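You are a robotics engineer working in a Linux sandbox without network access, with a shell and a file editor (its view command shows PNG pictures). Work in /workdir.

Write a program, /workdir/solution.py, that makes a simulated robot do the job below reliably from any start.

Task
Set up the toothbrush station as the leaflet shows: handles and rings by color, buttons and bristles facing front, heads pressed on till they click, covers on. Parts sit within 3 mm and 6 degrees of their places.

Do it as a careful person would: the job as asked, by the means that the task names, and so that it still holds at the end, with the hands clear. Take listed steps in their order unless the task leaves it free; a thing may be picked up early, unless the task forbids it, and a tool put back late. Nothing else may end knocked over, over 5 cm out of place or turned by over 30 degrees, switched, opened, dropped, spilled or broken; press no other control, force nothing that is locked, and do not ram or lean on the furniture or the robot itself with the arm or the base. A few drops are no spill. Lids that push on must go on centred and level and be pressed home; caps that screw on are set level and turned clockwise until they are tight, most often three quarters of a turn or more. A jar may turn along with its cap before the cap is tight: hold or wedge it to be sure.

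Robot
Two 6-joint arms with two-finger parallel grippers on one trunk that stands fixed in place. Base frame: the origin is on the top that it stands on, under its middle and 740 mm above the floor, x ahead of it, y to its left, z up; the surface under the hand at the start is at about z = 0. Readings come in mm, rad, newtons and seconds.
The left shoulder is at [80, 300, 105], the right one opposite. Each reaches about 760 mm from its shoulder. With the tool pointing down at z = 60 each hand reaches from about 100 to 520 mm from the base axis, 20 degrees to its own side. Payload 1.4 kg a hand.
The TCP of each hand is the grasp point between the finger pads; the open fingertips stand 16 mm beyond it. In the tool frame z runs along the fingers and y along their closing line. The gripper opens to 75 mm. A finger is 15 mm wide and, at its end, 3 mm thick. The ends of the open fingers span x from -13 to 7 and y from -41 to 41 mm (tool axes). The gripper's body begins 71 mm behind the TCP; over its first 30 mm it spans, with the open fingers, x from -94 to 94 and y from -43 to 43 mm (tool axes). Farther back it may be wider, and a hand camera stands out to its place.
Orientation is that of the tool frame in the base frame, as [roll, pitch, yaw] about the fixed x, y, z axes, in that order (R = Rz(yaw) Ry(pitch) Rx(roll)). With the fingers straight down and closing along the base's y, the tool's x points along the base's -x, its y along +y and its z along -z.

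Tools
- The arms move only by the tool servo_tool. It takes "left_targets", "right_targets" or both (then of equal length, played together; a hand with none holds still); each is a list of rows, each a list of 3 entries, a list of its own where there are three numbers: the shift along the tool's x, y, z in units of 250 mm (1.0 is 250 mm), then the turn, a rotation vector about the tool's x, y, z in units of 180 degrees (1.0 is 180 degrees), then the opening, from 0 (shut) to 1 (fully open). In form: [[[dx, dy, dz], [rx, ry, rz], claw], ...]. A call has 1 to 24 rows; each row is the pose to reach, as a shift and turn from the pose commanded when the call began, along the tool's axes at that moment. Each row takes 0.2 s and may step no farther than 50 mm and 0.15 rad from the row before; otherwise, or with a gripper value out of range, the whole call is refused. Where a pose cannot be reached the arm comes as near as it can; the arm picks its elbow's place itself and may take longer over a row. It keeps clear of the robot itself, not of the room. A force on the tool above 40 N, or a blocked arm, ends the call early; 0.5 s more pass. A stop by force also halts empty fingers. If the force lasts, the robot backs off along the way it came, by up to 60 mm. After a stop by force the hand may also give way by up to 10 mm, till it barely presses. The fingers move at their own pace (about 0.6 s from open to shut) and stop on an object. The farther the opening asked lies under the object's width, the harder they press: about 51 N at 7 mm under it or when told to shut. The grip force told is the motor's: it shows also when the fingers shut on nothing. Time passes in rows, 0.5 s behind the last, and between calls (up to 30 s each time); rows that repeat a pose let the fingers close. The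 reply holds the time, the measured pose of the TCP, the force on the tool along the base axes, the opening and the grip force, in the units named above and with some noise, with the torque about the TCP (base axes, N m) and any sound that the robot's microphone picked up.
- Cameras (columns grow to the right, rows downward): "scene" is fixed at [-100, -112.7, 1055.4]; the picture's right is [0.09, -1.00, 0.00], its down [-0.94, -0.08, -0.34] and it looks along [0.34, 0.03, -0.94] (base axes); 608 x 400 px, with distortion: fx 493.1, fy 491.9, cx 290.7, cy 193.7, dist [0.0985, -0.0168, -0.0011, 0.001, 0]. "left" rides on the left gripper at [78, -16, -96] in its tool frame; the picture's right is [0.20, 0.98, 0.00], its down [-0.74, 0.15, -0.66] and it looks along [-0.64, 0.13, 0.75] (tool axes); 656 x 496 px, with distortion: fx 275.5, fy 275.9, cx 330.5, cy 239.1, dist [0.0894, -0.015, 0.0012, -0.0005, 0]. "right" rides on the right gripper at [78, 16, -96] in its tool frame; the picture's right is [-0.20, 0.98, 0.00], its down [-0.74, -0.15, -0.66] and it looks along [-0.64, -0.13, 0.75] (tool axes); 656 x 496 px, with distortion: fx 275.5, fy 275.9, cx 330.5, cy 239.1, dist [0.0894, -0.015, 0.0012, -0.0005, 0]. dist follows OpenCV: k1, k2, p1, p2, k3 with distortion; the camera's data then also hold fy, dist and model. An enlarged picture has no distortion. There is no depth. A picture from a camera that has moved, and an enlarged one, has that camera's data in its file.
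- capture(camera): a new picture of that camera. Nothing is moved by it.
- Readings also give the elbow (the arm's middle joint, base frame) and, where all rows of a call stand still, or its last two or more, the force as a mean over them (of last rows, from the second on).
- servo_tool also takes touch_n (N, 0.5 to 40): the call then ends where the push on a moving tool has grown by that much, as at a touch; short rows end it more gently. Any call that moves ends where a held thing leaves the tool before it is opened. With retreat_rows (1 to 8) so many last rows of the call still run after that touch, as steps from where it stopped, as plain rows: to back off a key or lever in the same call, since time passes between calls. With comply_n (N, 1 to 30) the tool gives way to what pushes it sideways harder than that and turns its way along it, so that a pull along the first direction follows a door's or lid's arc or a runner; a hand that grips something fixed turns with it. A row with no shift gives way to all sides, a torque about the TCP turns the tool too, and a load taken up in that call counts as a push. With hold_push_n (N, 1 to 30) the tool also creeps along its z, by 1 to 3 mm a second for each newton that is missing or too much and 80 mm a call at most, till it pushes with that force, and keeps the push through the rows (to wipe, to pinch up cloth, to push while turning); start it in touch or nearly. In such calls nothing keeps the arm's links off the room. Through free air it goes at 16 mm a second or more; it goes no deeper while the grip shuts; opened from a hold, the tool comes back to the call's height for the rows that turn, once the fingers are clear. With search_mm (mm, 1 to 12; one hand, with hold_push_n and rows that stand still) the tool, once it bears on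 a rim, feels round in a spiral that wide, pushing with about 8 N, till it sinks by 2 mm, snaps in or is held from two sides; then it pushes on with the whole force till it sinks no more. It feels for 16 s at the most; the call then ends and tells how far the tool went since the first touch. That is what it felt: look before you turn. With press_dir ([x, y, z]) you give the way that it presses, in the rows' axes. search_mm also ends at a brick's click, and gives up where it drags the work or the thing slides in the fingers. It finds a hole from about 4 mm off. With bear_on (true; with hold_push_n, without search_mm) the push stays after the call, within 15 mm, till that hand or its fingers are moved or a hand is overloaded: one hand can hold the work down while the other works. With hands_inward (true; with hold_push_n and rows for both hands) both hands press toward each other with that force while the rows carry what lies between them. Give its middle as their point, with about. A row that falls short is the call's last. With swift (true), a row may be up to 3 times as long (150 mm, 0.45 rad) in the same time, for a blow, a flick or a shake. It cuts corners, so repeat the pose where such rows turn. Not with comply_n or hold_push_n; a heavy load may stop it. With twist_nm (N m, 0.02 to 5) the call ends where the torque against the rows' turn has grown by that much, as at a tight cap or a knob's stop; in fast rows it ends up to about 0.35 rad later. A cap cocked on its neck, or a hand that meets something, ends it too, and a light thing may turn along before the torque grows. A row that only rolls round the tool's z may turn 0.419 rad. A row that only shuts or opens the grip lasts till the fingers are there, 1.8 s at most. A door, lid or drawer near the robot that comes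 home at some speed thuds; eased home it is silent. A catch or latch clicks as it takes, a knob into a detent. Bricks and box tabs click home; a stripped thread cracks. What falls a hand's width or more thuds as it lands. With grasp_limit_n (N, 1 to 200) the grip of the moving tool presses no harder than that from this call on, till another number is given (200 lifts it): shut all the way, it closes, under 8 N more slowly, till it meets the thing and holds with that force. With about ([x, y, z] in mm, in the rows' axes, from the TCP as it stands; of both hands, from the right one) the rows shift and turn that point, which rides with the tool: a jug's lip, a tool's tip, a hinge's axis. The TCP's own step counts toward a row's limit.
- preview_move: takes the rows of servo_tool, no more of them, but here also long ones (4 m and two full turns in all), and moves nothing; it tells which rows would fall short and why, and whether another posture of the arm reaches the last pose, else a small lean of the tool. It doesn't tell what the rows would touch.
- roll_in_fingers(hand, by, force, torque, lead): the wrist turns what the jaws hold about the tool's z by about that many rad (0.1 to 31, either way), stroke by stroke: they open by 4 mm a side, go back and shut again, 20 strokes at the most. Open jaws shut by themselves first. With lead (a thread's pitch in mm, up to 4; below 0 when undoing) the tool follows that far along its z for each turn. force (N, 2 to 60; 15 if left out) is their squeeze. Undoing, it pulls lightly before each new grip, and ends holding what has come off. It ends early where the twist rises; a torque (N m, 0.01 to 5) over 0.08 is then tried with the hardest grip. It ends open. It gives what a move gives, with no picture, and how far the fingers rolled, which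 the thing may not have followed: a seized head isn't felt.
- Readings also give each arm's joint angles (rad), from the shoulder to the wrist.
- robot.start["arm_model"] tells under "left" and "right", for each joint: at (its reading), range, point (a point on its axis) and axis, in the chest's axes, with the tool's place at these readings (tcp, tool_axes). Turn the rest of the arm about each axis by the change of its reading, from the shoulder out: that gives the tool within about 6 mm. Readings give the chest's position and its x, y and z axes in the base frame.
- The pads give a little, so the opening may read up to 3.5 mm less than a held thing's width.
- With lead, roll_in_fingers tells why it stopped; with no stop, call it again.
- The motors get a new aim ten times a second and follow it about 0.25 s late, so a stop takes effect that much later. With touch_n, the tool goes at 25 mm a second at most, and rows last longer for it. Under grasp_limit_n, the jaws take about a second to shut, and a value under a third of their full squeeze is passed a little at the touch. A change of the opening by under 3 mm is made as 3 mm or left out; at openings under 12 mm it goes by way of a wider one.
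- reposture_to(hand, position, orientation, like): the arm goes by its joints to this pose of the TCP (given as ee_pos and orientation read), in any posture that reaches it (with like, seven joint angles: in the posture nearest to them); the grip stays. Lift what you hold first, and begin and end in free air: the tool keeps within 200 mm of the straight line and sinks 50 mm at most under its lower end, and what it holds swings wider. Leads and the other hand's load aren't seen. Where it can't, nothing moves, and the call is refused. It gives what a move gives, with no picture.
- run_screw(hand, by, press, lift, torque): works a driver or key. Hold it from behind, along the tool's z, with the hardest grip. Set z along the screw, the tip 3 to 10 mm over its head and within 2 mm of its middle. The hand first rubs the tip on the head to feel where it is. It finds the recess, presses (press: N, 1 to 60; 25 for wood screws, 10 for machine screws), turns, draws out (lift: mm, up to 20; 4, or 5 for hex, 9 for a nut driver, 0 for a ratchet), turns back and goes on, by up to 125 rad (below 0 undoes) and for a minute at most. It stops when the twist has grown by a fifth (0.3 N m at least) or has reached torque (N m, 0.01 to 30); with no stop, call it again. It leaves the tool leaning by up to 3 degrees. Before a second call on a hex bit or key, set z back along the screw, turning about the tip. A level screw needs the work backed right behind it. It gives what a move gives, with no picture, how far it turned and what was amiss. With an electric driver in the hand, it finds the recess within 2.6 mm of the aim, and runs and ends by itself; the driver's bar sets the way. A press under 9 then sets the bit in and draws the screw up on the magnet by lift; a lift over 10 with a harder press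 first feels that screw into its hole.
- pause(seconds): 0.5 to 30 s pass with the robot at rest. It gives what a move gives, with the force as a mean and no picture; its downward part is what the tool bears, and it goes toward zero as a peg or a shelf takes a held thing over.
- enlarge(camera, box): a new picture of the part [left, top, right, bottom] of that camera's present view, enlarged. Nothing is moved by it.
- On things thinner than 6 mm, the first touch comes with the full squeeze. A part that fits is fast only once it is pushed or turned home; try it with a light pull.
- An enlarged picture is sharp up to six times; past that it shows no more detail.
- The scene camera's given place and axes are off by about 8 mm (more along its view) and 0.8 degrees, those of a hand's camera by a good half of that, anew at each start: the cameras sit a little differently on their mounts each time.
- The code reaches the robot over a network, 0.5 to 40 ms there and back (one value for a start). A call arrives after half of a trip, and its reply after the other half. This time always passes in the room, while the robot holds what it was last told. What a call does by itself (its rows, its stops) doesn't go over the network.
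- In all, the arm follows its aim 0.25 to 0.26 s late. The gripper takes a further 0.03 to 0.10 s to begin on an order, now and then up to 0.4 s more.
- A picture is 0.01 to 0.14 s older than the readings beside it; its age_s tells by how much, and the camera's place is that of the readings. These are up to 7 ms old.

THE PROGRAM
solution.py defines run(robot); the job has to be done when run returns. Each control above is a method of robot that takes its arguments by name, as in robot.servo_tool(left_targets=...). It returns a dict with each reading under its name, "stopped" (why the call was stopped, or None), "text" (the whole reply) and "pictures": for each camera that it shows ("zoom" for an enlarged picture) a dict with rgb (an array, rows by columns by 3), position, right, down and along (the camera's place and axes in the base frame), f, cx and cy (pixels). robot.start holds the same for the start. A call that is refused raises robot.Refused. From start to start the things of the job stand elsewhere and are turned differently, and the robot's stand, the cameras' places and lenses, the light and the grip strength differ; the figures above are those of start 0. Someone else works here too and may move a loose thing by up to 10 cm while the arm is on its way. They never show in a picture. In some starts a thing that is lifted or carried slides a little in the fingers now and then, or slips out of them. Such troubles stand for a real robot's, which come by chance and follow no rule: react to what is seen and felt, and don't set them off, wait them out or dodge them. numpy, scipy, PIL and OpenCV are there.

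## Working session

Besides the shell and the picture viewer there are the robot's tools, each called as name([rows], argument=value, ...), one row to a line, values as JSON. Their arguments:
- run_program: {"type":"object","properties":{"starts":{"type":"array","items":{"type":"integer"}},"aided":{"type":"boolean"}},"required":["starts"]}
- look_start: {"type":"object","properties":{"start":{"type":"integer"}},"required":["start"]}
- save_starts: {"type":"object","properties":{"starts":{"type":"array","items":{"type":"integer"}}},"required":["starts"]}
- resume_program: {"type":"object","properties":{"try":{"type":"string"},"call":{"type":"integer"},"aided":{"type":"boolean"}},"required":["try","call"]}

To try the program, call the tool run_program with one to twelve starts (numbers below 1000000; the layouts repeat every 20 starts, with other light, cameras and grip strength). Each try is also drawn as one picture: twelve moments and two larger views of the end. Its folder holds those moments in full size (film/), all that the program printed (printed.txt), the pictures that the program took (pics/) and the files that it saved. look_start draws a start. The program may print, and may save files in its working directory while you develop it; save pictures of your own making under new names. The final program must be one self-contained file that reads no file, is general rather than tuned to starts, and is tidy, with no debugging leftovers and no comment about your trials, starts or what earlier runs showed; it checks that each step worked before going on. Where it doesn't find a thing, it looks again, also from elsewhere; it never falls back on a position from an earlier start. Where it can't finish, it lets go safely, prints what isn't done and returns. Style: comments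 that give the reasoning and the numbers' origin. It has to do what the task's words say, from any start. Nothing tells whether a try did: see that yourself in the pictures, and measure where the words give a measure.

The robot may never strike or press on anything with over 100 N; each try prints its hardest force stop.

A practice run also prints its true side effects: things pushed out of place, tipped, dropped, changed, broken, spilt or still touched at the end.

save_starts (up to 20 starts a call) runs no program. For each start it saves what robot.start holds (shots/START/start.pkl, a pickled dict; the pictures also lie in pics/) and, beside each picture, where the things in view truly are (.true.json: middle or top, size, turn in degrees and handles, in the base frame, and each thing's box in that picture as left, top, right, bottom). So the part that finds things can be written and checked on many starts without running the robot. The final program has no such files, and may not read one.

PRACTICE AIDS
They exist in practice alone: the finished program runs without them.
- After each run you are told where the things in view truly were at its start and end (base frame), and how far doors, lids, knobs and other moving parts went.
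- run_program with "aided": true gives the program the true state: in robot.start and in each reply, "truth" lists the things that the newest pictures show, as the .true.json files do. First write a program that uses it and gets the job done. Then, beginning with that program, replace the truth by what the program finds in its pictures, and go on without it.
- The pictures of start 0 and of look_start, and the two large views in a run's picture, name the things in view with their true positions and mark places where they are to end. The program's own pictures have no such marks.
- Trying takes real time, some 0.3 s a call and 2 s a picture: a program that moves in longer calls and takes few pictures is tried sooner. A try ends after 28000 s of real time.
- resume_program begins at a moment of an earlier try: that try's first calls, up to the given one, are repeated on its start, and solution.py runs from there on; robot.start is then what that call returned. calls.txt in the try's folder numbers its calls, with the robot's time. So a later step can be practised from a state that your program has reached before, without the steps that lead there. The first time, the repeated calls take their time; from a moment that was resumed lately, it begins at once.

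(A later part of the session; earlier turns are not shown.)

```bash
cd /workdir; cat src/c_shapes.py src/d_arm.py
```

```text
# ----------------------------------------------------------------------------------------------
# The things, as measured in enlarged pictures. Each has its origin under its middle, z up, and
# its front toward -y.
# ----------------------------------------------------------------------------------------------
COLOURS = ["blue", "pink", "green", "orange"]  # the leaflet's order, left to right from the front
BAR_TOP = 36.0
SOCKETS = {colour: np.array([(i - 1.5) * 64, 38.0, BAR_TOP]) for i, colour in enumerate(COLOURS)}
FRONT = np.array([0.0, -1.0, 0.0])
STATION = [Piece(circle(radius, BAR_TOP, SOCKETS[colour]), colour + " print", UP, hole)
           for colour in COLOURS for radius, hole in ((19.9, False), (14.5, True))]
STATION += [Piece(slab((260, 56), (0, BAR_TOP - 0.5), at=(0, 38))), Piece(slab((270, 140), (0, 14)))]


def front_disc(diameter, height, out):
    return circle(diameter / 2, out, (0, height), 24)[:, [0, 2, 1]] * [1, -1, 1]


def handle_pieces(colour, sunk=0.0):
    """The body (from the height at which it leaves a socket), button, neck and shaft."""
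    return [Piece(lathe((sunk, 25.5), (100, 25.5), (112, 22)), colour), Piece(front_disc(10, 82, 14.2), "white", FRONT),
            Piece(lathe((112, 9), (121, 9), count=24), "white"),
            Piece(lathe((121, 5.6), (137, 5.6), (139, 3.4), count=24), "white")]


RINGS = {colour: [Piece(lathe((0, 21.5), (8, 21.5), (9, 19.5)), colour),
                  Piece(circle(5, 9), colour, UP, hole=True)] for colour in COLOURS}
COVER = [Piece(slab((20, 23), (0, 30), 3), "sky")]


def finger_section(z, far, thick, side):
    return [[x, side * y, z] for x in (far, 7.0) for y in (0.0, thick)]


# A finger in the tool's frame, shut: a slim tip whose outline is traced, and the wedge behind it.
FINGERS = {side: [Piece(finger_section(16, -5, 2.6, side) + finger_section(-10, -24, 7.0, side), "black"),
                  Piece(finger_section(-10, -24, 7.0, side) + finger_section(-66, -88, 28, side))]
           for side in (-1, 1)}


def fingers_at(tool, opening):
    return [Thing(FINGERS[side], tool @ pose([0, side * opening / 2, 0])) for side in (-1, 1)]


# The rest of the hand: the fingers' rail, the motor, and the camera on its stalk.
PALM = [Piece(slab((112, 104), (-112, -68), at=(-44, 0))), Piece(lathe((-200, 76), (-112, 76), at=(-44, 0), count=12)),
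        Piece(slab((70, 50), (-135, -105), at=(40, 0)))]
CAMERAS = {side: Piece(slab((36, 36), (-18, 18)) @ rot([0, 0.7, 0]) + [94, y, -106])
           for side, y in (("left", -19), ("right", 19))}
FINGERTIP = np.array([7.0, 0.0, 16.0])  # the corner that is lowest when the hand leans forward
ROW_MIDDLE = np.array([0.0, 38.0, BAR_TOP])

# The brush tray, with its origin in the middle of the row of handles.
TRAY_FLOOR = 4.0
COLLARS = [np.array([x, 0.0, TRAY_FLOOR]) for x in (-90, -30, 30, 90)]
TRAY = [Piece(lathe((0, 35), (24, 35), at=collar, count=12)) for collar in COLLARS]
TRAY += [Piece(slab(size, (0, 16), at=at)) for size, at in (((250, 5), (0, 35)), ((250, 5), (0, -211)),
                                                            ((5, 250), (-123, -88)), ((5, 250), (123, -88)))]


def zone(xs, ys, height, lean=0.0):
    """A block to keep out of, whose near face may lean away by lean mm for each mm of height."""
    return Thing([Piece([[x + lean * z, y, z] for x in xs for y in ys for z in (0, height)])], np.eye(4))


# ----------------------------------------------------------------------------------------------
# Moving an arm and looking with its camera
# ----------------------------------------------------------------------------------------------
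def camera_pose(shot):
    axes = np.array([shot["right"], shot["down"], shot["along"]]).T
    return pose(shot["position"], Rotation.from_matrix(axes).as_matrix())


class Arm:
    """One arm, driven by poses of where its tool truly is.

    Three things part a command from the true pose. Friction: a joint stops once its command leads
    it by less than a dead band, so each joint is commanded that much ahead. Play: a link that
    gravity doesn't load trails its motor. Encoder offsets: they are measured with the hand's
    camera and added to the readings.
    """
    # Dead bands (rad) backward and forward: command minus reading at the end of slow ramps.
    DEAD_BAND = np.array([[-11, -27, -19, -24, -20, -17], [11, 20, 17, 19, 21, 15]]) / 1000
    # A joint breaks loose in steps of 2 to 8 mrad, so it is left alone within half of one.
    LEAST_STEP = np.array([1.3, 1.8, 2.0, 3.0, 3.5, 5.0]) / 1000
    # Half the play (rad), seen by the camera when a motor turns back.
    PLAY = np.array([3.3, 0, 0, 0, 1.5, 0]) / 1000
    # N m per rad: torque over lead, measured by pressing the fingers on the station.
    STIFFNESS = np.array([80.0, 80, 80, 10, 10, 10])

    def __init__(self, robot, side):
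        self.robot, self.side = robot, side
        self.chain = Chain(robot.start["arm_model"][side], np.array(robot.start["chest position"]))
        self.band = self.DEAD_BAND.copy()
        self.offsets = np.zeros(6)
        self.claw = 1.0
        self.white = np.ones(3)
        self.q = self.chain.home
        self.read(robot.start)
        self.command = self.reading
        self.lens = Picture(robot.start["pictures"][side], None)
        self.given_mount = inverse(self.chain.forward(self.motors)) @ camera_pose(robot.start["pictures"][side])
        self.mount = self.finger_mount = self.given_mount

    def read(self, reply):
        self.reply = reply
        self.reading = pose(reply[self.side + "_ee_pos"],
                            Rotation.from_euler("xyz", reply[self.side + "_orientation"]).as_matrix())
        # The joints read in steps of 1.5 mrad; the tool's position, good to 0.1 mm, refines them.
        q = np.array(reply[self.side + "_joint angles"])[Chain.MOVING]
        T, points, axes = self.chain.links(q)
        J = np.cross(axes, T[:3, 3] - points).T
        self.turned_to(q + J.T @ np.linalg.solve(J @ J.T + 200 ** 2 * np.eye(3), self.reading[:3, 3] - T[:3, 3]))
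        self.opening = reply[self.side + "_opening"]
        self.force = np.array(reply[self.side + "_wrist_force"])

    def turned_to(self, motors):
        self.motors, self.q = motors, np.clip(self.q, motors - self.PLAY, motors + self.PLAY)

    @property
    def tool(self):
        return self.chain.forward(self.q + self.offsets)

    def joints_for(self, T, near=None):
        """The motor angles that truly put the tool at T, and their margin to the joints' ends."""
        q, margin = self.chain.solve(T, None if near is None else near + self.offsets)
        q = q - self.offsets
        if margin > -1:
            margin = min((q - self.chain.limits[:, 0]).min(), (self.chain.limits[:, 1] - q).min())
        return q, margin

    def send(self, commands, **options):
        """Plays commanded poses as the rows of one call."""
        back = inverse(self.command)
        rows = [[list((back @ T)[:3, 3] / 250), list(rotvec((back @ T)[:3, :3]) / np.pi), self.claw]
                for T in commands]
        reply = self.robot.servo_tool(**{self.side + "_targets": rows}, **options)
        self.read(reply)
        # After a stop the robot takes the measured pose as its command.
        self.command = self.reading if reply["stopped"] else commands[-1]
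        return reply["stopped"]

    def drive(self, aims, hold=1, **options):
        """Commands a list of joint angles as they are. Returns why it stopped, or None."""
        commands = []
        for aim in aims:
            goal = self.chain.forward(np.clip(aim, self.chain.limits[:, 0] + 0.004, self.chain.limits[:, 1] - 0.004))
            before = commands[-1] if commands else self.command
            distance, angle = gap(before, goal)
            parts = int(max(distance / 48, angle / 0.145)) + 1
            commands += [blend(before, goal, (i + 1) / parts) for i in range(parts)]
        commands += commands[-1:] * hold
        for i in range(0, len(commands), 24):
            stopped = self.send(commands[i:i + 24], **options)
            if stopped:
                return stopped
        return None

    @property
    def aim(self):
        return self.chain.solve(self.command, self.q)[0]

    def follow(self, path, force=None, **options):
        """Runs through a list of joint angles, each joint commanded ahead by its dead band.

        A force (N, base axes) is added to what the fingertips exert. Without one the arm is in
        free air, and the dead bands, which change with posture and load, are learnt on the way."""
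        aim, last, way, run, aims = self.aim, self.q, np.zeros(6), np.zeros(6), []
        for q in path:
            moving = (np.abs(q - last) > self.LEAST_STEP) | ((q - last) * way > 0)
            run = np.where(moving, np.where((q - last) * way > 0, run, 0) + q - last, run)
            way = np.sign(run)
            aim = np.where(moving, q + np.where(way > 0, self.band[1], self.band[0]), aim)
            last = np.where(moving, q, last)
            aims.append(aim + (0 if force is None else self.lead_for(q, force, FINGERTIP)))
        stopped = self.drive(aims, **options)
        if not stopped:
            self.q = np.where(np.abs(run) > 0.015, self.motors - way * self.PLAY, self.q)
        if force is None and not stopped:
            for side, used in enumerate((way < 0, way > 0)):
                learnt = self.band[side] + 0.6 * np.clip(last - self.q, -0.012, 0.012)
                learnt = np.clip(learnt, self.DEAD_BAND[side] - 0.025, self.DEAD_BAND[side] + 0.025)
                self.band[side] = np.where(used, learnt, self.band[side])
        return stopped

    def lead_for(self, q, force, point):
        """How far the joints' commands have to lead for a point of the tool to exert a force."""
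        tool, points, axes = self.chain.links(q + self.offsets)
        return np.cross(axes, carry(tool, point) - points) @ force / 1000 / self.STIFFNESS

    def move(self, *goals, step=35.0, opening=None, **options):
        """Straight lines through the goals, step mm a row. Returns why it stopped, or None."""
        if opening is not None:
            self.claw = float(np.clip(opening / 75, 0, 1))
        path, before, q = [], self.tool, self.q
        for goal in goals:
            distance, angle = gap(before, goal)
            rows = int(max(distance / step, angle / min(0.12, step / 150))) + 1
            for i in range(rows):
                q, margin = self.joints_for(blend(before, goal, (i + 1) / rows), q)
                if margin < -0.05:
                    raise Trouble("the %s arm can't reach %s" % (self.side, goal[:3, 3].round()))
                path.append(q)
            before = goal
        return self.follow(path, **options)

    def run_through(self, waypoints, pace=0.11):
        """Straight lines in joint space, pace rad a row and slower at the end."""
        path = []
        for a, b in zip(waypoints, waypoints[1:]):
            path += list(np.linspace(a, b, int(np.abs(b - a).max() / pace) + 2)[1:])
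        before = path[-2] if len(path) > 1 else waypoints[0]
        return self.follow(path[:-1] + [before + share * (path[-1] - before) for share in (0.6, 0.9, 1.0)])

    def settle(self, goal, within=0.6, tries=6, point=(0, 0, 0)):
        """Repeats a move till the readings put a point (tool frame) within so many mm of its goal."""
        for _ in range(tries):
            if np.linalg.norm((carry(goal, point) - carry(self.tool, point)) * [1, 1, 0.5]) < within:
                break
            self.move(goal, step=6)

    def grip(self, opening, **options):
        """Moves only the fingers."""
        self.claw = float(np.clip(opening / 75, 0, 1))
        self.send([self.command] * 2, **options)

    def look(self, around=None):
        """A picture from the hand's camera, enlarged to just show the points if there are any."""
        if around is None:
            shot = self.robot.capture(camera=self.side)["pictures"][self.side]
        else:
            size = self.lens.size
            pixels = np.clip(self.lens.pixels(carry(inverse(self.tool @ self.mount), around)), 0, size)
            low, high = pixels.min(0), pixels.max(0)
            half = size / 2 * np.clip(((high - low) / size).max(), 1 / 6, 1)
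            middle = np.clip((low + high) / 2, half, size - half)
            box = [int(v) for v in np.r_[middle - half, middle + half]]
            shot = self.robot.enlarge(camera=self.side, box=box)["pictures"]["zoom"]
        # The arm creeps a little at rest, and the picture brings the newest reading with it.
        self.turned_to(self.chain.solve(camera_pose(shot) @ inverse(self.given_mount), self.q)[0])
        return Picture(shot, self.tool @ self.mount, fingers_at(self.tool, self.opening), self.white)
```

```bash
cd /workdir; cat src/e_space.py src/f_calibrate.py
```

```text
# ----------------------------------------------------------------------------------------------
# Keeping clear
# ----------------------------------------------------------------------------------------------
def skin(pieces, spacing=13.0):
    """Points spread over the surfaces of convex pieces."""
    points = []
    for piece in pieces:
        if piece.planes is not None:
            for a, b, c in piece.corners[ConvexHull(piece.corners).simplices]:
                n = int(max(np.linalg.norm(edge) for edge in (b - a, c - a, c - b)) / spacing) + 1
                points += [a + (i * (b - a) + j * (c - a)) / n for i in range(n + 1) for j in range(n + 1 - i)]
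    # One point to a cell, the outermost.
    points = np.array(points)
    points = points[np.argsort(-np.linalg.norm(points - points.mean(0), axis=1))]
    return points[np.unique(np.floor(points / spacing), axis=0, return_index=True)[1]]


FINGER_SKIN = {side: np.vstack([skin(FINGERS[side][:1], 6), skin(FINGERS[side][1:])]) for side in (-1, 1)}
PALM_SKIN = {side: np.vstack([skin(PALM, 18), skin([CAMERAS[side]])]) for side in CAMERAS}


def beam(a, b, radius):
    """A piece that wraps a link from a to b."""
    ball = radius * np.vstack([np.eye(3), -np.eye(3), 0.58 * (2 * slab((1, 1), (-0.5, 0.5))[::4])]) * 1.1
    return Piece(np.vstack([a + ball, b + ball]))


class Space:
    """Measures how far an arm, with what it holds, stays from a set of things."""
    ENOUGH = 25.0  # mm: more than this isn't told apart

    def __init__(self, arm, things, held=None):
        """held is a thing whose pose is given in the tool's frame."""
        self.arm = arm
        self.solids = [(inverse(thing.pose), piece) for thing in things for piece in thing.pieces
                       if piece.planes is not None]
        self.middles = np.array([carry(inverse(back), piece.middle) for back, piece in self.solids])
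        self.radii = np.array([piece.radius for _, piece in self.solids])
        self.load = np.zeros((0, 3)) if held is None else carry(held.pose, skin(held.pieces, 9))

    def gap_to(self, points, radius=0.0):
        least = self.ENOUGH
        near = np.linalg.norm(points[:, None] - self.middles, axis=2) < self.radii + self.ENOUGH + radius
        for i in np.flatnonzero(near.any(0)):
            back, piece = self.solids[i]
            depth = carry(back, points[near[:, i]]) @ piece.planes[:, :3].T + piece.planes[:, 3]
            least = min(least, depth.max(1).min() - radius)
        return least

    def clearance(self, q, opening, tips=True):
        """The least gap (mm) at these motor angles. Without tips, the fingers' ends don't count."""
        tool, joints, _ = self.arm.chain.links(q + self.arm.offsets)
        local = np.vstack([FINGER_SKIN[side] + [0, side * opening / 2, 0] for side in (-1, 1)]
                          + [PALM_SKIN[self.arm.side]])
        points = carry(tool, np.vstack([local if tips else local[local[:, 2] < -12], self.load]))
        shoulder, elbow = joints[1], joints[2]
        along = np.clip((points - shoulder) @ unit(elbow - shoulder), 0, np.linalg.norm(elbow - shoulder))
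        own_arm = np.linalg.norm(points - shoulder - along[:, None] * unit(elbow - shoulder), axis=1).min() - 45
        links = np.vstack([np.linspace(elbow, joints[3], 6), joints[4:]])
        return min(self.gap_to(points), self.gap_to(links, 42), own_arm, points[:, 2].min())

    def along(self, waypoints, opening, floor=-np.inf):
        """The least gap on straight lines in joint space; gives up once it is under floor."""
        least = self.ENOUGH
        for a, b in zip(waypoints, waypoints[1:]):
            for q in np.linspace(a, b, int(np.abs(b - a).max() / 0.035) + 2):
                least = min(least, self.clearance(q, opening))
                if least < floor:
                    return least
        return least

    def comfortable(self, T):
        """Motor angles for T, and a mark from 0 (at a limit) to 1; negative if it is out of reach."""
        q, margin = self.arm.joints_for(T)
        # Commands lead by 0.03 rad, and with the elbow under 0.6 rad from straight the arm jitters.
        return q, min(1.0, (margin - 0.05) / 0.15, (q[2] - 0.6) / 0.3)

    def ways_out(self, q):
        """Motor angles with the hand higher than at q, leaning or drawn in where it has to be."""
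        T = self.arm.chain.forward(q + self.arm.offsets)
        azimuth, tilt = attitude_of(T)
        inward = unit((self.arm.chain.base - T[:3, 3]) * [1, 1, 0])
        ways = []
        for lift in (45, 100, 160, 220):
            for pull, lean in ((0, 0), (0, 12), (40, 0), (40, 12), (80, 12), (80, 25), (130, 25)):
                point = T[:3, 3] + lift * UP + pull * inward
                q, mark = self.comfortable(hand_pose(point, azimuth, min(tilt + lean, 50)))
                if mark > 0 and point[2] < 340:
                    ways.append(q)
                    break
        return ways

    def route(self, goal, opening):
        """Waypoints from where the arm stands to the motor angles goal: the shortest of a few ways
        over the top that keeps 15 mm clear, or else the clearest."""
        start = self.arm.q
        wanted = min(15.0, self.clearance(start, opening) - 1, self.clearance(goal, opening) - 1)
        outs, ins = self.ways_out(start), self.ways_out(goal)
        routes = [[start] + outs[:i] + ins[:j][::-1] + [goal]
                  for i in range(len(outs) + 1) for j in range(len(ins) + 1)]
        routes.sort(key=lambda way: np.abs(np.diff(way, axis=0)[:, :4]).sum())
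        best, most = None, min(3.0, wanted - 3)
        for way in routes:
            least = self.along(way, opening, most)
            if least > most:
                best, most = way, least
                if least >= wanted:
                    break
        if best is None:
            raise Trouble("the %s arm finds no clear way" % self.arm.side)
        return best


# ----------------------------------------------------------------------------------------------
# Calibration. The station's four printed rings are the target.
# ----------------------------------------------------------------------------------------------
def find_station(picture):
    """The station's pose, from at least three of its rings in one picture, or None."""
    spots = {colour: picture.spots(colour + " print", 40, (BAR_TOP, BAR_TOP), (260, -110), 270, 29)[:3]
             for colour in COLOURS}
    guesses = []
    for i, j in itertools.combinations(range(4), 2):
        for (_, a), (_, b) in itertools.product(spots[COLOURS[i]], spots[COLOURS[j]]):
            pitch = (b - a) / (j - i)
            score = sum(max([s for s, place in spots[colour] if np.linalg.norm(place - a - (k - i) * pitch) < 9],
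                            default=0) for k, colour in enumerate(COLOURS))
            if 50 < np.linalg.norm(pitch) < 80:
                guesses.append((score + 0.01 * (j - i), a + (1.5 - i) * pitch + BAR_TOP * UP, pitch))
    for _, middle, pitch in sorted(guesses, key=lambda guess: -guess[0])[:3]:
        # A wrong pitch tells that the camera is higher or lower than it was thought to be.
        middle = picture.eye + (middle - picture.eye) * 64 / np.linalg.norm(pitch)
        station = Thing(STATION, upright(middle, np.degrees(np.arctan2(pitch[1], pitch[0]))) @ pose(-ROW_MIDDLE))
        fit([(picture, station)], [Freedom(station, 15, 4, middle)], (7, 5, 3, 2, 1, 1))
        if sum(picture.support(station, paints=[colour + " print"])[0] > 0.7 for colour in COLOURS) >= 3:
            return station.pose
    return None


def cast_of(picture, station):
    """The colour, scaled to 1, of the station's white top, or None where too little of it shows."""
    x, y = np.meshgrid([-122, -64, 0, 64, 122], np.linspace(18, 58, 9))
    points = carry(station, np.c_[x.ravel(), y.ravel(), np.full(x.size, BAR_TOP)])
    pixels = picture.project(points)
    colours = picture.sample(pixels)
    usable = picture.shows(pixels) & ~picture.hidden(points, []) & (colours.max(1) < 0.98) & (colours.min(1) > 0.25)
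    return np.median(colours[usable] / colours[usable, 1:2], axis=0) if usable.sum() >= 6 else None


def fit_mount(arm, pictures):
    """Finds where the camera sits on the hand from the open fingers in its pictures."""
    fingers = fingers_at(np.eye(4), 75.0)
    views = [copy.copy(picture) for picture in pictures]
    for view in views:
        view.pose, view.hand = arm.given_mount, []
    fit([(view, finger) for view in views for finger in fingers], [Freedom(views, 8, 0.2)], (12, 8, 4, 2, 1, 1))
    if max(min(view.support(finger)[0] for finger in fingers) for view in views) < 0.7:
        raise Trouble("the %s camera doesn't show its fingers" % arm.side)
    arm.mount = arm.finger_mount = views[0].pose


def fit_offsets(arms, sightings):
    """Finds the encoder offsets that make all sightings of the station agree.

    A sighting is (arm, motor angles, the station's pose seen from the camera, the number of the
    place at which the station stood). Returns the station's pose at the last place."""
    places = sorted({place for *_, place in sightings})
    first = {place: arm.chain.forward(q + arm.offsets) @ arm.mount @ seen for arm, q, seen, place in sightings}
    # Offsets are 1 to 3 degrees. The fingers fix the camera but for a small turn about their tips.
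    spread = np.r_[np.radians([2.5] * 6 + [0.6] * 3), [0.5] * 3]

    def unpack(x):
        for arm, part in zip(arms, x[:24].reshape(2, 12) * spread):
            arm.offsets = part[:6]
            arm.mount = pose(FINGERTIP + part[9:], rot(part[6:9])) @ pose(-FINGERTIP) @ arm.finger_mount
        return {place: upright([first[place][0, 3] + dx, first[place][1, 3] + dy, 0], yaw_of(first[place]) + turn)
                for place, (dx, dy, turn) in zip(places, x[24:].reshape(-1, 3))}

    def misfit(x):
        stations, misses = unpack(x), [x[:24]]
        for arm, q, seen, place in sightings:
            T = arm.chain.forward(q + arm.offsets) @ arm.mount @ seen
            # Play in the gears leaves about 1.5 mm and 0.5 degrees unexplained.
            misses += [(carry(T, ROW_MIDDLE) - carry(stations[place], ROW_MIDDLE)) / 1.5,
                       np.degrees(cv2.Rodrigues(T[:3, :3] @ stations[place][:3, :3].T)[0].ravel()) / 0.5]
        return np.concatenate(misses)

    result = least_squares(misfit, np.zeros(24 + 3 * len(places)), loss="soft_l1", f_scale=2.0, max_nfev=30)
    return unpack(result.x)[places[-1]], result.fun[24:].reshape(-1, 6)
```

```bash
cd /workdir; cat src/g_bench.py src/h_station.py; cat dev/env.py dev/harness.py dev/res.py dev/mont.py dev/plot.py
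```

```text
# ----------------------------------------------------------------------------------------------
# The bench: both arms, what is known of the things, and the moves that all steps share
# ----------------------------------------------------------------------------------------------
class Bench:
    def __init__(self, robot):
        self.left, self.right = self.arms = [Arm(robot, side) for side in ("left", "right")]
        self.held = {}  # arm -> the name of what it holds and its pose in the tool's frame
        self.sightings, self.station_moves = [], 0
        # Zones stand in for things until they have been found, and for the leaflet's easel.
        self.things = {
            "trunk": Thing([Piece(lathe((0, 100), (45, 100), count=12)), Piece(lathe((0, 50), (900, 50), count=12))],
                           np.eye(4)),
            "leaflet": zone((400, 600), (-750, -140), 300, 0.58),
            "leaflet's end": zone((445, 600), (-140, -100), 300, 0.58),
            "brush zone": zone((330, 430), (-20, 420), 146),
            "sundries zone": zone((190, 370), (-660, -290), 92),
            "station zone": zone((120, 440), (-350, 400), 72),
        }
        for arm in self.arms:
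            self.things[arm.side + " base"] = Thing([Piece(lathe((0, 100), (140, 100), count=12))], pose(arm.chain.base))

    def other(self, arm):
        return self.right if arm is self.left else self.left

    def space(self, arm, ignoring=(), load=None):
        """The arm's surroundings, the other arm among them. load is a thing that it is yet to pick up."""
        other = self.other(arm)
        tool, joints, _ = other.chain.links(other.q + other.offsets)
        things = fingers_at(tool, other.opening) + [Thing(PALM + [CAMERAS[other.side]], tool)]
        things.append(Thing([beam(joints[i], joints[j], 42) for i, j in ((1, 2), (2, 3), (3, 4), (4, 5))], np.eye(4)))
        if arm in self.held:
            name, grip = self.held[arm]
            ignoring, load = [name, *ignoring], Thing(self.things[name].pieces, grip)
        return Space(arm, things + [thing for name, thing in self.things.items() if name not in ignoring], load)

    def travel(self, arm, goal, opening=None):
        """Takes the hand to a pose on a clear way."""
        space = self.space(arm)
        q, mark = space.comfortable(goal)
        if mark < -1:
            raise Trouble("the %s arm can't reach %s" % (arm.side, goal[:3, 3].round()))
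        route = space.route(q, arm.opening if opening is None else max(arm.opening, opening))
        if opening is not None:
            arm.claw = opening / 75
        stopped = arm.run_through(route)
        if stopped:
            raise Trouble("the %s arm was stopped on its way: %s" % (arm.side, stopped))

    def best(self, space, options, opening, least=4.0, tips=True):
        """Of (cost, poses, ...) options, the one whose poses are the easiest to reach and the clearest."""
        winner, top = None, -np.inf
        for option in sorted(options, key=lambda option: option[0]):
            if 2 - option[0] <= top:
                break
            comfort, clear = 1.0, 18.0
            for T in option[1]:
                q, mark = space.comfortable(T)
                comfort = min(comfort, mark)
                clear = min(clear, space.clearance(q, opening, tips)) if mark > 0 else 0
                if clear < least or comfort + clear / 18 - option[0] <= top:
                    break
            else:
                winner, top = option, comfort + clear / 18 - option[0]
        return winner

    def radial(self, arm, point):
        offset = point - arm.chain.base
        return np.degrees(np.arctan2(offset[1], offset[0]))

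    def view(self, arm, point, distance, azimuth=None, tilt=20):
        """Points the open hand at a point from about that distance and attitude; False if it can't."""
        azimuth = self.radial(arm, point) if azimuth is None else azimuth
        options = [(abs(turn) / 50 + abs(lean) / 25 + abs(more) / 60,
                    [hand_pose(point, azimuth + turn, tilt + lean) @ pose([10, 0, -distance - more])])
                   for turn in (0, -15, 15, -35, 35) for lean in (0, 8, -8, 16, -16, 25) for more in (0, -25, 30, 70)]
        choice = self.best(self.space(arm), options, 75, least=12)
        if choice:
            self.travel(arm, choice[1][0], 75)
        return choice is not None

    # ------------------------------------------------------------------------------------------
    @property
    def station(self):
        return self.things["station"]

    def sight_station(self, arm, picture):
        """Looks for the station in a picture and adds it to the calibration. True if it was there."""
        where = find_station(picture)
        if where is None:
            return False
        if "station" in self.things:
            # Before it is calibrated an arm may misplace the station by 25 mm, later by a third of that.
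            tolerance = 10 if sum(seen[0] is arm for seen in self.sightings) >= 4 else 25
            ends = [SOCKETS["blue"], SOCKETS["orange"]]
            if np.linalg.norm((carry(where, ends) - carry(self.station.pose, ends))[:, :2], axis=1).max() > tolerance:
                self.station_moves += 1
        self.sightings.append((arm, arm.q, inverse(picture.pose) @ where, self.station_moves))
        self.things["station"] = Thing(STATION, fit_offsets(self.arms, self.sightings)[0])
        return True

    def calibrate(self, arm, attitudes):
        """Views the station with these (distance, azimuth from the shoulder's, tilt) in turn."""
        seen = 0
        for distance, turn, tilt in attitudes:
            middle = carry(self.station.pose, ROW_MIDDLE)
            if self.view(arm, middle, distance, self.radial(arm, middle) + turn, tilt):
                seen += self.sight_station(arm, arm.look())
        return seen

    def wake(self, arm, places):
        """Raises the hand, finds its camera's mount and colour cast, and looks for the station."""
        start = arm.tool
        inward = unit((arm.chain.base - start[:3, 3]) * [1, 1, 0])
        # The left fingers start beside the handles, so up comes first; the right ones, near the leaflet.
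        arm.move(hand_pose(start[:3, 3] + 75 * UP + (30 if arm is self.right else 0) * inward, 0, 18), step=20)
        pictures = [Picture(arm.robot.start["pictures"][arm.side], None)]
        for place in places:
            if self.view(arm, np.array([*place, BAR_TOP]), 170, tilt=15):
                pictures.append(arm.look())
                fit_mount(arm, pictures)
                pictures[-1].pose = arm.tool @ arm.mount
                where = find_station(pictures[-1])
                if where is not None:
                    cast = cast_of(pictures[-1], where)
                    arm.white = arm.white if cast is None else cast
                    return self.sight_station(arm, pictures[-1])
        return False

    def locate_station(self, arm):
        """Finds the station anew, starting where it was last seen."""
        middle = carry(self.station.pose, ROW_MIDDLE)
        for shift, turn in (((0, 0), 0), ((0, 0), 30), ((0, -80), -25), ((70, 30), 0), ((-70, 30), 0)):
            point = middle + [*shift, 0]
            if self.view(arm, point, 150, self.radial(arm, point) + turn) and self.sight_station(arm, arm.look()):
                return
        raise Trouble("the station can't be found")


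# ----------------------------------------------------------------------------------------------
# Step 1: the station
# ----------------------------------------------------------------------------------------------
def find_handle(picture, colour, around, reach):
    """A handle that stands on the tray, or None."""
    best, most = None, 0.6
    for _, place in picture.spots(colour, 25.5, (20, 116), around, reach)[:3]:
        handle = Thing(handle_pieces(colour, 20)[:1], upright(place + TRAY_FLOOR * UP, -90))
        fit([(picture, handle)], [Freedom(handle, (15, 15, 3), (0.7, 0.7, 0.01))], (12, 8, 5, 3, 1.5, 1))
        share, count = picture.support(handle)
        if share > most and count > 35:
            best, most = Thing(handle_pieces(colour, 20), handle.pose), share
    return best


def survey_handles(bench):
    """Finds the handles, and from their row the tray."""
    arm, found = bench.left, {}
    for point, azimuth in (((370, 190), -10), ((370, 110), -20), ((360, 280), 0), ((370, 190), -45), ((370, 190), 25)):
        if len(found) < 4 and bench.view(arm, np.array([*point, 50.0]), 190, azimuth, 28):
            picture = arm.look()
            for colour in set(COLOURS) - set(found):
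                handle = find_handle(picture, colour, (380, 190), 220)
                if handle:
                    found[colour] = handle
    if len(found) < 4:
        raise Trouble("the handles can't be found")
    feet = np.array(sorted((handle.pose[:3, 3] for handle in found.values()), key=lambda foot: -foot[1]))
    row = feet[3] - feet[0]
    tray = upright(feet.mean(0) * [1, 1, 0], np.degrees(np.arctan2(row[1], row[0])))
    for colour, handle in found.items():
        bench.things[colour + " handle"] = Thing(handle.pieces, upright(handle.pose[:3, 3], yaw_of(tray)))
    bench.things["tray"] = Thing(TRAY, tray)
    # Bins and cloths stand some way past the tray's left rim.
    bench.things["bins"] = Thing([Piece(slab((300, 400), (0, 150), at=(-335, -60)))], tray)
    bench.things["brush zone"] = Thing([Piece(slab((200, 16), (0, 71), at=(0, -64))),
                                        Piece(slab((250, 130), (0, 35), at=(0, -150)))], tray)


def station_goal(bench):
    """Where the station is best worked on: its front along the tray's right rim."""
    rim = carry(bench.things["tray"].pose, [[125, 37, 0], [125, -213, 0]])[:, 1].min()
    # 15 mm from the rim; its near end 30 mm from the trunk's foot.
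    return upright([215.0, rim - 85.0, 0], 180)


def drag_station(bench, waypoints):
    """Grips the station's bar with the right hand and slides it toward the last waypoint, as far as
    the wrist can roll."""
    arm, station = bench.right, bench.station
    path = [station.pose]
    for waypoint in waypoints:
        distance, angle = gap(path[-1], waypoint)
        path += [blend(path[-1], waypoint, share)
                 for share in np.linspace(0, 1, int(max(distance / 12, angle / 0.09)) + 2)[1:]]
    # The tips go 18 mm down the bar's sides, which keeps them over the fence.
    grips = [hand_pose(ROW_MIDDLE - 2 * UP, azimuth, 0) for azimuth in (0, 180)]
    space = bench.space(arm, ["station", "station zone"])

    def steps(grip):
        for i, where in enumerate(path):
            q, mark = space.comfortable(where @ grip)
            if mark < 0.3 or space.clearance(q, 60 if i else 75) < 5:
                return i
        return len(path)

    grip = max(grips, key=steps)
    path = path[:steps(grip)]
    if len(path) < 2:
        raise Trouble("the station's bar can't be gripped")
    bench.travel(arm, shifted(station.pose @ grip, 55 * UP), 75)
    seen = Thing(STATION, station.pose)
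    picture = arm.look()
    fit([(picture, seen)], [Freedom(seen, (5, 5, 3), (1, 1, 2), carry(seen.pose, ROW_MIDDLE))], (6, 4, 2, 1))
    if picture.support(seen)[0] < 0.6:
        return
    goal = upright(seen.pose[:3, 3], yaw_of(seen.pose)) @ grip
    arm.settle(shifted(goal, 25 * UP), 2)
    arm.move(goal, step=8)
    arm.grip(0)
    log('gripped',arm.opening, seen.pose[:3,3],station.pose[:3,3],len(path))
    bench.station_moves += 1
    if abs(arm.opening - 56) < 5:
        height = (arm.tool[2, 3] - (path[0] @ grip)[2, 3]) * UP
        lag, twist = np.zeros(3), 0.0
        # The soft wrist trails by up to 15 mm and 8 degrees: each stretch makes up for the last one's lag.
        for stretch in [path[i:i + 4] for i in range(1, len(path), 4)] + [path[-1:]] * 3:
            goals = [shifted(where @ grip, height) for where in stretch]
            pull = 3 * unit((goals[-1][:3, 3] - arm.tool[:3, 3]) * [1, 1, 0])
            stopped = arm.move(*[pose(T[:3, 3] + lag, rot(twist * UP) @ T[:3, :3]) for T in goals], step=20, force=pull)
            log('  drag',goals[-1][:3,3]-arm.tool[:3,3],np.degrees(rotvec(goals[-1][:3,:3]@arm.tool[:3,:3].T)),arm.force,round(arm.opening,1),stopped)
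            lag = np.clip(lag + 0.7 * (goals[-1][:3, 3] - arm.tool[:3, 3]) * [1, 1, 0], -20, 20)
            twist = np.clip(twist + 0.7 * rotvec(goals[-1][:3, :3] @ arm.tool[:3, :3].T)[2], -0.2, 0.2)
            if stopped:
                break
        arm.drive([arm.motors])
        station.pose = upright((arm.tool @ inverse(grip))[:3, 3] * [1, 1, 0], yaw_of(arm.tool @ inverse(grip)))
    arm.grip(75)
    arm.move(shifted(arm.tool, 55 * UP), step=15)


def place_station(bench):
    """Slides the station on the table until it faces the brush tray."""
    goal = station_goal(bench)
    # Turning, it sweeps a circle of 152 mm: that fits between the trays, the trunk and the leaflet.
    hub = np.array([240.0, goal[1, 3] - 77.0, 0])
    for _ in range(7):
        now = bench.station.pose
        distance, angle = gap(now, goal)
        log('station',now[:3,3],yaw_of(now),'goal',goal[:3,3])
        if distance < 12 and angle < np.radians(4):
            return
        turning = [upright(hub, yaw_of(now)), upright(hub, 180)] if angle > np.radians(12) else []
        drag_station(bench, turning + [goal])
        bench.locate_station(bench.right)
    raise Trouble("the station can't be turned toward the tray")


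def set_up(bench):
    left, right = bench.arms
    if not bench.wake(right, [(260, -110), (260, -40), (260, -200), (200, -110), (320, -110)]):
        raise Trouble("the station can't be found")
    bench.calibrate(right, [(130, -45, 20), (130, 45, 20), (150, 0, 42), (90, 0, 8)])
    bench.travel(right, RIGHT_PARK)
    bench.wake(left, [carry(bench.station.pose, ROW_MIDDLE)[:2] + [0, shift] for shift in (0, 60, 120)])
    bench.calibrate(left, [(170, -30, 35), (150, 25, 30)])
    survey_handles(bench)
    bench.travel(left, LEFT_PARK)
    place_station(bench)
    bench.travel(right, RIGHT_PARK)
    del bench.things["station zone"]
    bench.calibrate(left, [(130, -20, 20), (140, -45, 38), (120, 25, 25), (70, -10, 30)])


RIGHT_PARK = hand_pose([270, -370, 190], -20, 15)
LEFT_PARK = hand_pose([290, 270, 220], -5, 20)
# loads the sources into the caller's globals:  exec(open('/workdir/dev/env.py').read())
import sys,time,pickle,glob,os
sys.path.insert(0,'/workdir/dev')
for _f in sorted(glob.glob('/workdir/src/*.py')): exec(compile(open(_f).read(),_f,'exec'))
np.set_printoptions(precision=2,suppress=True,linewidth=200)
def log(*a):
    with open('log.txt','a') as f: print(*a,file=f)
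def truth(reply,name):
    return [t for t in reply['truth'] if name in t['name']]
def draw(pic,things,scale=1.0,color=(0,255,255),im=None):
    if im is None: im=(np.clip(pic.levels[0][...,::-1],0,1)*255).astype(np.uint8).copy()
    for t in things:
        for p in t.pieces:
            X,_=pic.outline(t,p,things)
            if len(X):
                for u in pic.project(X): cv2.circle(im,(int(u[0]*8),int(u[1]*8)),8,color,-1,16,3)
    return im if scale==1 else cv2.resize(im,None,fx=scale,fy=scale,interpolation=cv2.INTER_AREA)
exec(open('/workdir/dev/harness.py').read())
# dev wrapper: counts calls, logs, checkpoints
import traceback
class Spy:
    def __init__(s,robot,n=0): s._r=robot; s.n=n; s.start=robot.start; s.Refused=robot.Refused; s.truth={}; s.last=robot.start; s.note(robot.start)
    def note(s,r):
        s.last=r
        if 'truth' in r: s.seen=r['truth']
    def __getattr__(s,k):
        if k.startswith('_'): raise AttributeError(k)
        f=getattr(s._r,k)
        def g(**a):
            s.n+=1; r=f(**a); s.note(r); return r
        return g
def checkpoint(bench,name):
    spy=bench.left.robot
    for a in bench.arms: a.robot=None
    held=bench.held; bench.held={a.side:v for a,v in held.items()}
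    import pickle as P
    class Pk(P.Pickler):
        def persistent_id(s,o): return ('cls',o.__name__) if isinstance(o,type) and globals().get(o.__name__) is o else None
    with open(f'{name}.ckpt','wb') as f: Pk(f).dump((spy.n,bench))
    bench.held=held
    for a in bench.arms: a.robot=spy
    log('CHECKPOINT',name,'call',spy.n)
def restore(robot,path):
    import pickle as P
    class Up(P.Unpickler):
        def persistent_load(s,p): return globals()[p[1]]
    n,bench=Up(open(path,'rb')).load(); spy=Spy(robot,n)
    for a in bench.arms: a.robot=spy
    bench.held={a:bench.held[a.side] for a in bench.arms if a.side in bench.held}
    return bench
def guarded(f):
    def run(robot):
        try: f(robot)
        except Exception: log(traceback.format_exc()); print(traceback.format_exc()[-300:])
    return run
_look=Arm.look
def _saving_look(self,*a,**k):
    p=_look(self,*a,**k); spy=self.robot
    if isinstance(spy,Spy):
        os.makedirs('looks',exist_ok=True); shot=next(iter(spy.last['pictures'].values())); p.n=spy.n
        d={k:v for k,v in shot.items() if k!='rgb'}; d['png']=cv2.imencode('.png',np.asarray(shot['rgb']))[1]
        pickle.dump((d,p.pose,self.tool,self.opening,self.white,self.side,spy.last.get('truth')),open(f'looks/{spy.n:04d}.pkl','wb'))
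    return p
Arm.look=_saving_look
_send=Arm.send
def _logging_send(self,*a,**k):
    r=_send(self,*a,**k)
    if r and isinstance(self.robot,Spy): log('   STOP call',self.robot.n,self.side,r,self.tool[:3,3],self.force)
    return r
Arm.send=_logging_send
def rundir(run,start=''): return sorted(glob.glob(f'/workdir/runs/{int(run):03d}_start{start}' + ('*' if start=='' else '')))[-1]
def load(run,start,n):
    d,T,tool,opening,white,side,tr=pickle.load(open(f'{rundir(run,start)}/looks/{n:04d}.pkl','rb')); d['rgb']=cv2.imdecode(d['png'],1)
    p=Picture(d,T,fingers_at(tool,opening),white); p.tool=tool; p.side=side; p.truth=tr; p.n=n; return p
def looks(run,start): return [int(f[-8:-4]) for f in sorted(glob.glob(f'{rundir(run,start)}/looks/*.pkl'))]
#!/usr/bin/env python3
# tail of logs: res.py RUN [n] [grep]
import sys,glob,re
n=int(sys.argv[2]) if len(sys.argv)>2 else 30
for d in sorted(glob.glob(f'/workdir/runs/{int(sys.argv[1]):03d}_*')):
    try: L=open(d+'/log.txt').read().splitlines()
    except Exception: L=[]
    if len(sys.argv)>3: L=[l for l in L if re.search(sys.argv[3],l)]
    print('==',d.split('/')[-1]); print('\n'.join(re.sub(r'\s+',' ',l).replace('[ ','[').replace(' ]',']')[:220] for l in L[-n:]))
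#!/usr/bin/env python3
# usage: mont.py run cols scale n1 n2 ...  -> v/a.png
import sys,glob
from PIL import Image, ImageDraw
run=sorted(glob.glob(f'/workdir/runs/{sys.argv[1]}*'))[-1]; cols=int(sys.argv[2]); sc=float(sys.argv[3])
fs=[]
al=sorted(glob.glob(run+'/pics/*.png'),key=lambda f:int(f.split('/')[-1].split('_')[0]))
for a in sys.argv[4:]:
    if '-' in a:
        lo,hi=map(int,a.split('-')); fs+=[f for f in al if lo<=int(f.split('/')[-1].split('_')[0])<=hi]
    else: fs+=[f for f in al if int(f.split('/')[-1].split('_')[0])==int(a)]
ims=[Image.open(f) for f in fs]; w=int(max(i.width for i in ims)*sc); h=int(max(i.height for i in ims)*sc)
W=Image.new('RGB',(w*cols,h*((len(ims)+cols-1)//cols)))
for i,(f,im) in enumerate(zip(fs,ims)):
    im=im.resize((int(im.width*sc),int(im.height*sc)),Image.LANCZOS); ImageDraw.Draw(im).text((3,3),f.split('/')[-1],fill=(255,255,0))
    W.paste(im,((i%cols)*w,(i//cols)*h))
W.save('/workdir/v/a.png'); print(W.size,len(ims))
import numpy as np, cv2
def panel(series,title='',size=(480,300),dots=True):
    W,H=size; im=np.full((H,W,3),255,np.uint8)
    xs=np.concatenate([s[0] for s in series]); ys=np.concatenate([s[1] for s in series])
    x0,x1,y0,y1=xs.min(),xs.max(),ys.min(),ys.max(); x1+=1e-9;y1+=1e-9
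    f=lambda x,y:(int(40+(x-x0)/(x1-x0)*(W-50)),int(H-20-(y-y0)/(y1-y0)*(H-40)))
    for t in np.linspace(0,1,5):
        y=y0+t*(y1-y0); cv2.line(im,f(x0,y),f(x1,y),(220,)*3); cv2.putText(im,'%.1f'%y,(0,f(x0,y)[1]),0,.35,(0,0,0))
        x=x0+t*(x1-x0); cv2.line(im,f(x,y0),f(x,y1),(220,)*3); cv2.putText(im,'%.1f'%x,(f(x,y0)[0]-15,H-5),0,.35,(0,0,0))
    for s,c in zip(series,[(200,0,0),(0,0,220),(0,150,0),(0,150,200),(150,0,150),(0,0,0)]):
        P=[f(x,y) for x,y in zip(*s)]
        for a,b in zip(P,P[1:]): cv2.line(im,a,b,c,1,16)
        if dots:
            for a in P: cv2.circle(im,a,2,c,-1)
    cv2.putText(im,title,(50,14),0,.45,(0,0,0)); return im
def grid(ims,cols,path='/workdir/v/a.png'):
    h=max(i.shape[0] for i in ims); w=max(i.shape[1] for i in ims); out=np.zeros((h*((len(ims)+cols-1)//cols),w*cols,3),np.uint8)
    for k,i in enumerate(ims): out[k//cols*h:k//cols*h+i.shape[0],k%cols*w:k%cols*w+i.shape[1]]=i
    cv2.imwrite(path,out)
```

```bash
cd /workdir; ls runs/012_start0 runs/012_start0/film; tail -5 runs/012_start0/calls.txt | cut -c1-200; ls runs
```

```text
runs/012_start0:
calls.txt
film
film.png
log.txt
looks
pics
printed.txt
setup.ckpt
solution.py

runs/012_start0/film:
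00_0s.png
01_15s.png
02_23s.png
03_37s.png
04_42s.png
05_56s.png
06_62s.png
07_73s.png
08_79s.png
09_90s.png
10_99s.png
11_109s.png
49 99.1 s capture
50 104.6 s servo_tool
51 104.6 s capture
52 108.6 s servo_tool
53 108.7 s capture
002_start2
003_start2
004_start14
005_start2
006_start14
006_start3
006_start4
007_start14
007_start3
008_start14
008_start3
009_start14
009_start3
010_start14
011_start0
011_start14
011_start2
012_start0
012_start14
012_start2
```

View /workdir/runs/012_start0/film.png

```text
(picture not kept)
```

```bash
cd /workdir; cat runs/012_start0/log.txt | cut -c1-250 | tail -20; ls runs/012_start0/pics
```

```text
station [319.41 -96.89   0.  ] -83.07644400920498 goal [215.   -21.65   0.  ]
gripped 56.0 [319.62 -96.34   0.91] [319.41 -96.89   0.  ] 34
  drag [-6.62  0.1  -1.18] [-0.41  0.36 -0.3 ] [11.3  2.7  2.8] 56.0 None
  drag [-2.1  -3.68  0.05] [-0.81  0.7  -4.64] [8.8 4.7 1.9] 56.0 None
  drag [ 3.14 -3.72  2.04] [-1.68 -0.61 -2.88] [ 3.7  5.1 -0.4] 57.1 None
  drag [-4.06  4.51  3.08] [-0.05  1.25 -2.25] [3.8 6.9 2.4] 57.1 None
  drag [6.07 4.01 3.77] [ 0.32 -0.17 -0.77] [ 5.   3.  -0.6] 56.8 None
  drag [8.53 2.34 4.04] [ 0.31 -1.47  0.79] [ 4.1  2.1 -1.8] 56.3 None
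  drag [1.13 0.96 3.83] [ 0.32 -1.51  6.01] [-3.8 -8.9 -2.3] 56.0 None
  drag [-4.15  1.96  2.94] [ 0.93 -0.46  2.3 ] [ -1.7 -10.2  -3.7] 56.0 None
  drag [-2.56 -0.08  3.02] [ 0.56 -0.11  1.8 ] [ -1.8 -10.   -1.5] 56.0 None
  drag [-0.71  1.43  2.24] [ 1.02 -0.34  1.37] [ 2.9 -3.8 -6.6] 56.0 None
  drag [-1.02 -5.03  3.1 ] [0.41 0.04 0.15] [-0.6 -9.5 -3.1] 56.0 None
  drag [-0.38 -2.7   3.09] [ 0.6   0.24 -0.19] [ 4.8  5.2 -0.2] 56.0 None
station [222.09 -20.84   0.  ] 178.84819651293 goal [215.   -21.65   0.  ]
resid max [1.59 1.   1.77 0.71 0.45 0.6 ] 13
[-0.56 -0.03 -0.13 -2.03 -0.66 -0.6 ] [0.98 1.   1.01] [ 77.91 -13.15 -88.17]
[ 0.06  0.02 -0.57 -2.32 -0.7  -0.71] [1.06 1.   0.97] [ 75.43  12.58 -91.59]
{'station': array([220.95, -20.45,   0.  ]), 'pink handle': array([406.76, 282.19,   3.94]), 'blue handle': array([410.09, 164.79,   4.61]), 'orange handle': array([413.95, 223.79,   3.89]), 'green handle': array([411.46, 105.08,   3.74])}
CHECKPOINT setup call 53
000_left.json
000_left.png
000_right.json
000_right.png
000_scene.json
000_scene.png
003_right.json
003_right.png
006_right.json
006_right.png
009_right.json
009_right.png
011_right.json
011_right.png
014_right.json
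014_right.png
019_left.json
019_left.png
022_left.json
022_left.png
025_left.json
025_left.png
028_left.json
028_left.png
032_right.json
032_right.png
057_right.json
057_right.png
061_left.json
061_left.png
064_left.json
064_left.png
067_left.json
067_left.png
069_left.json
069_left.png
```

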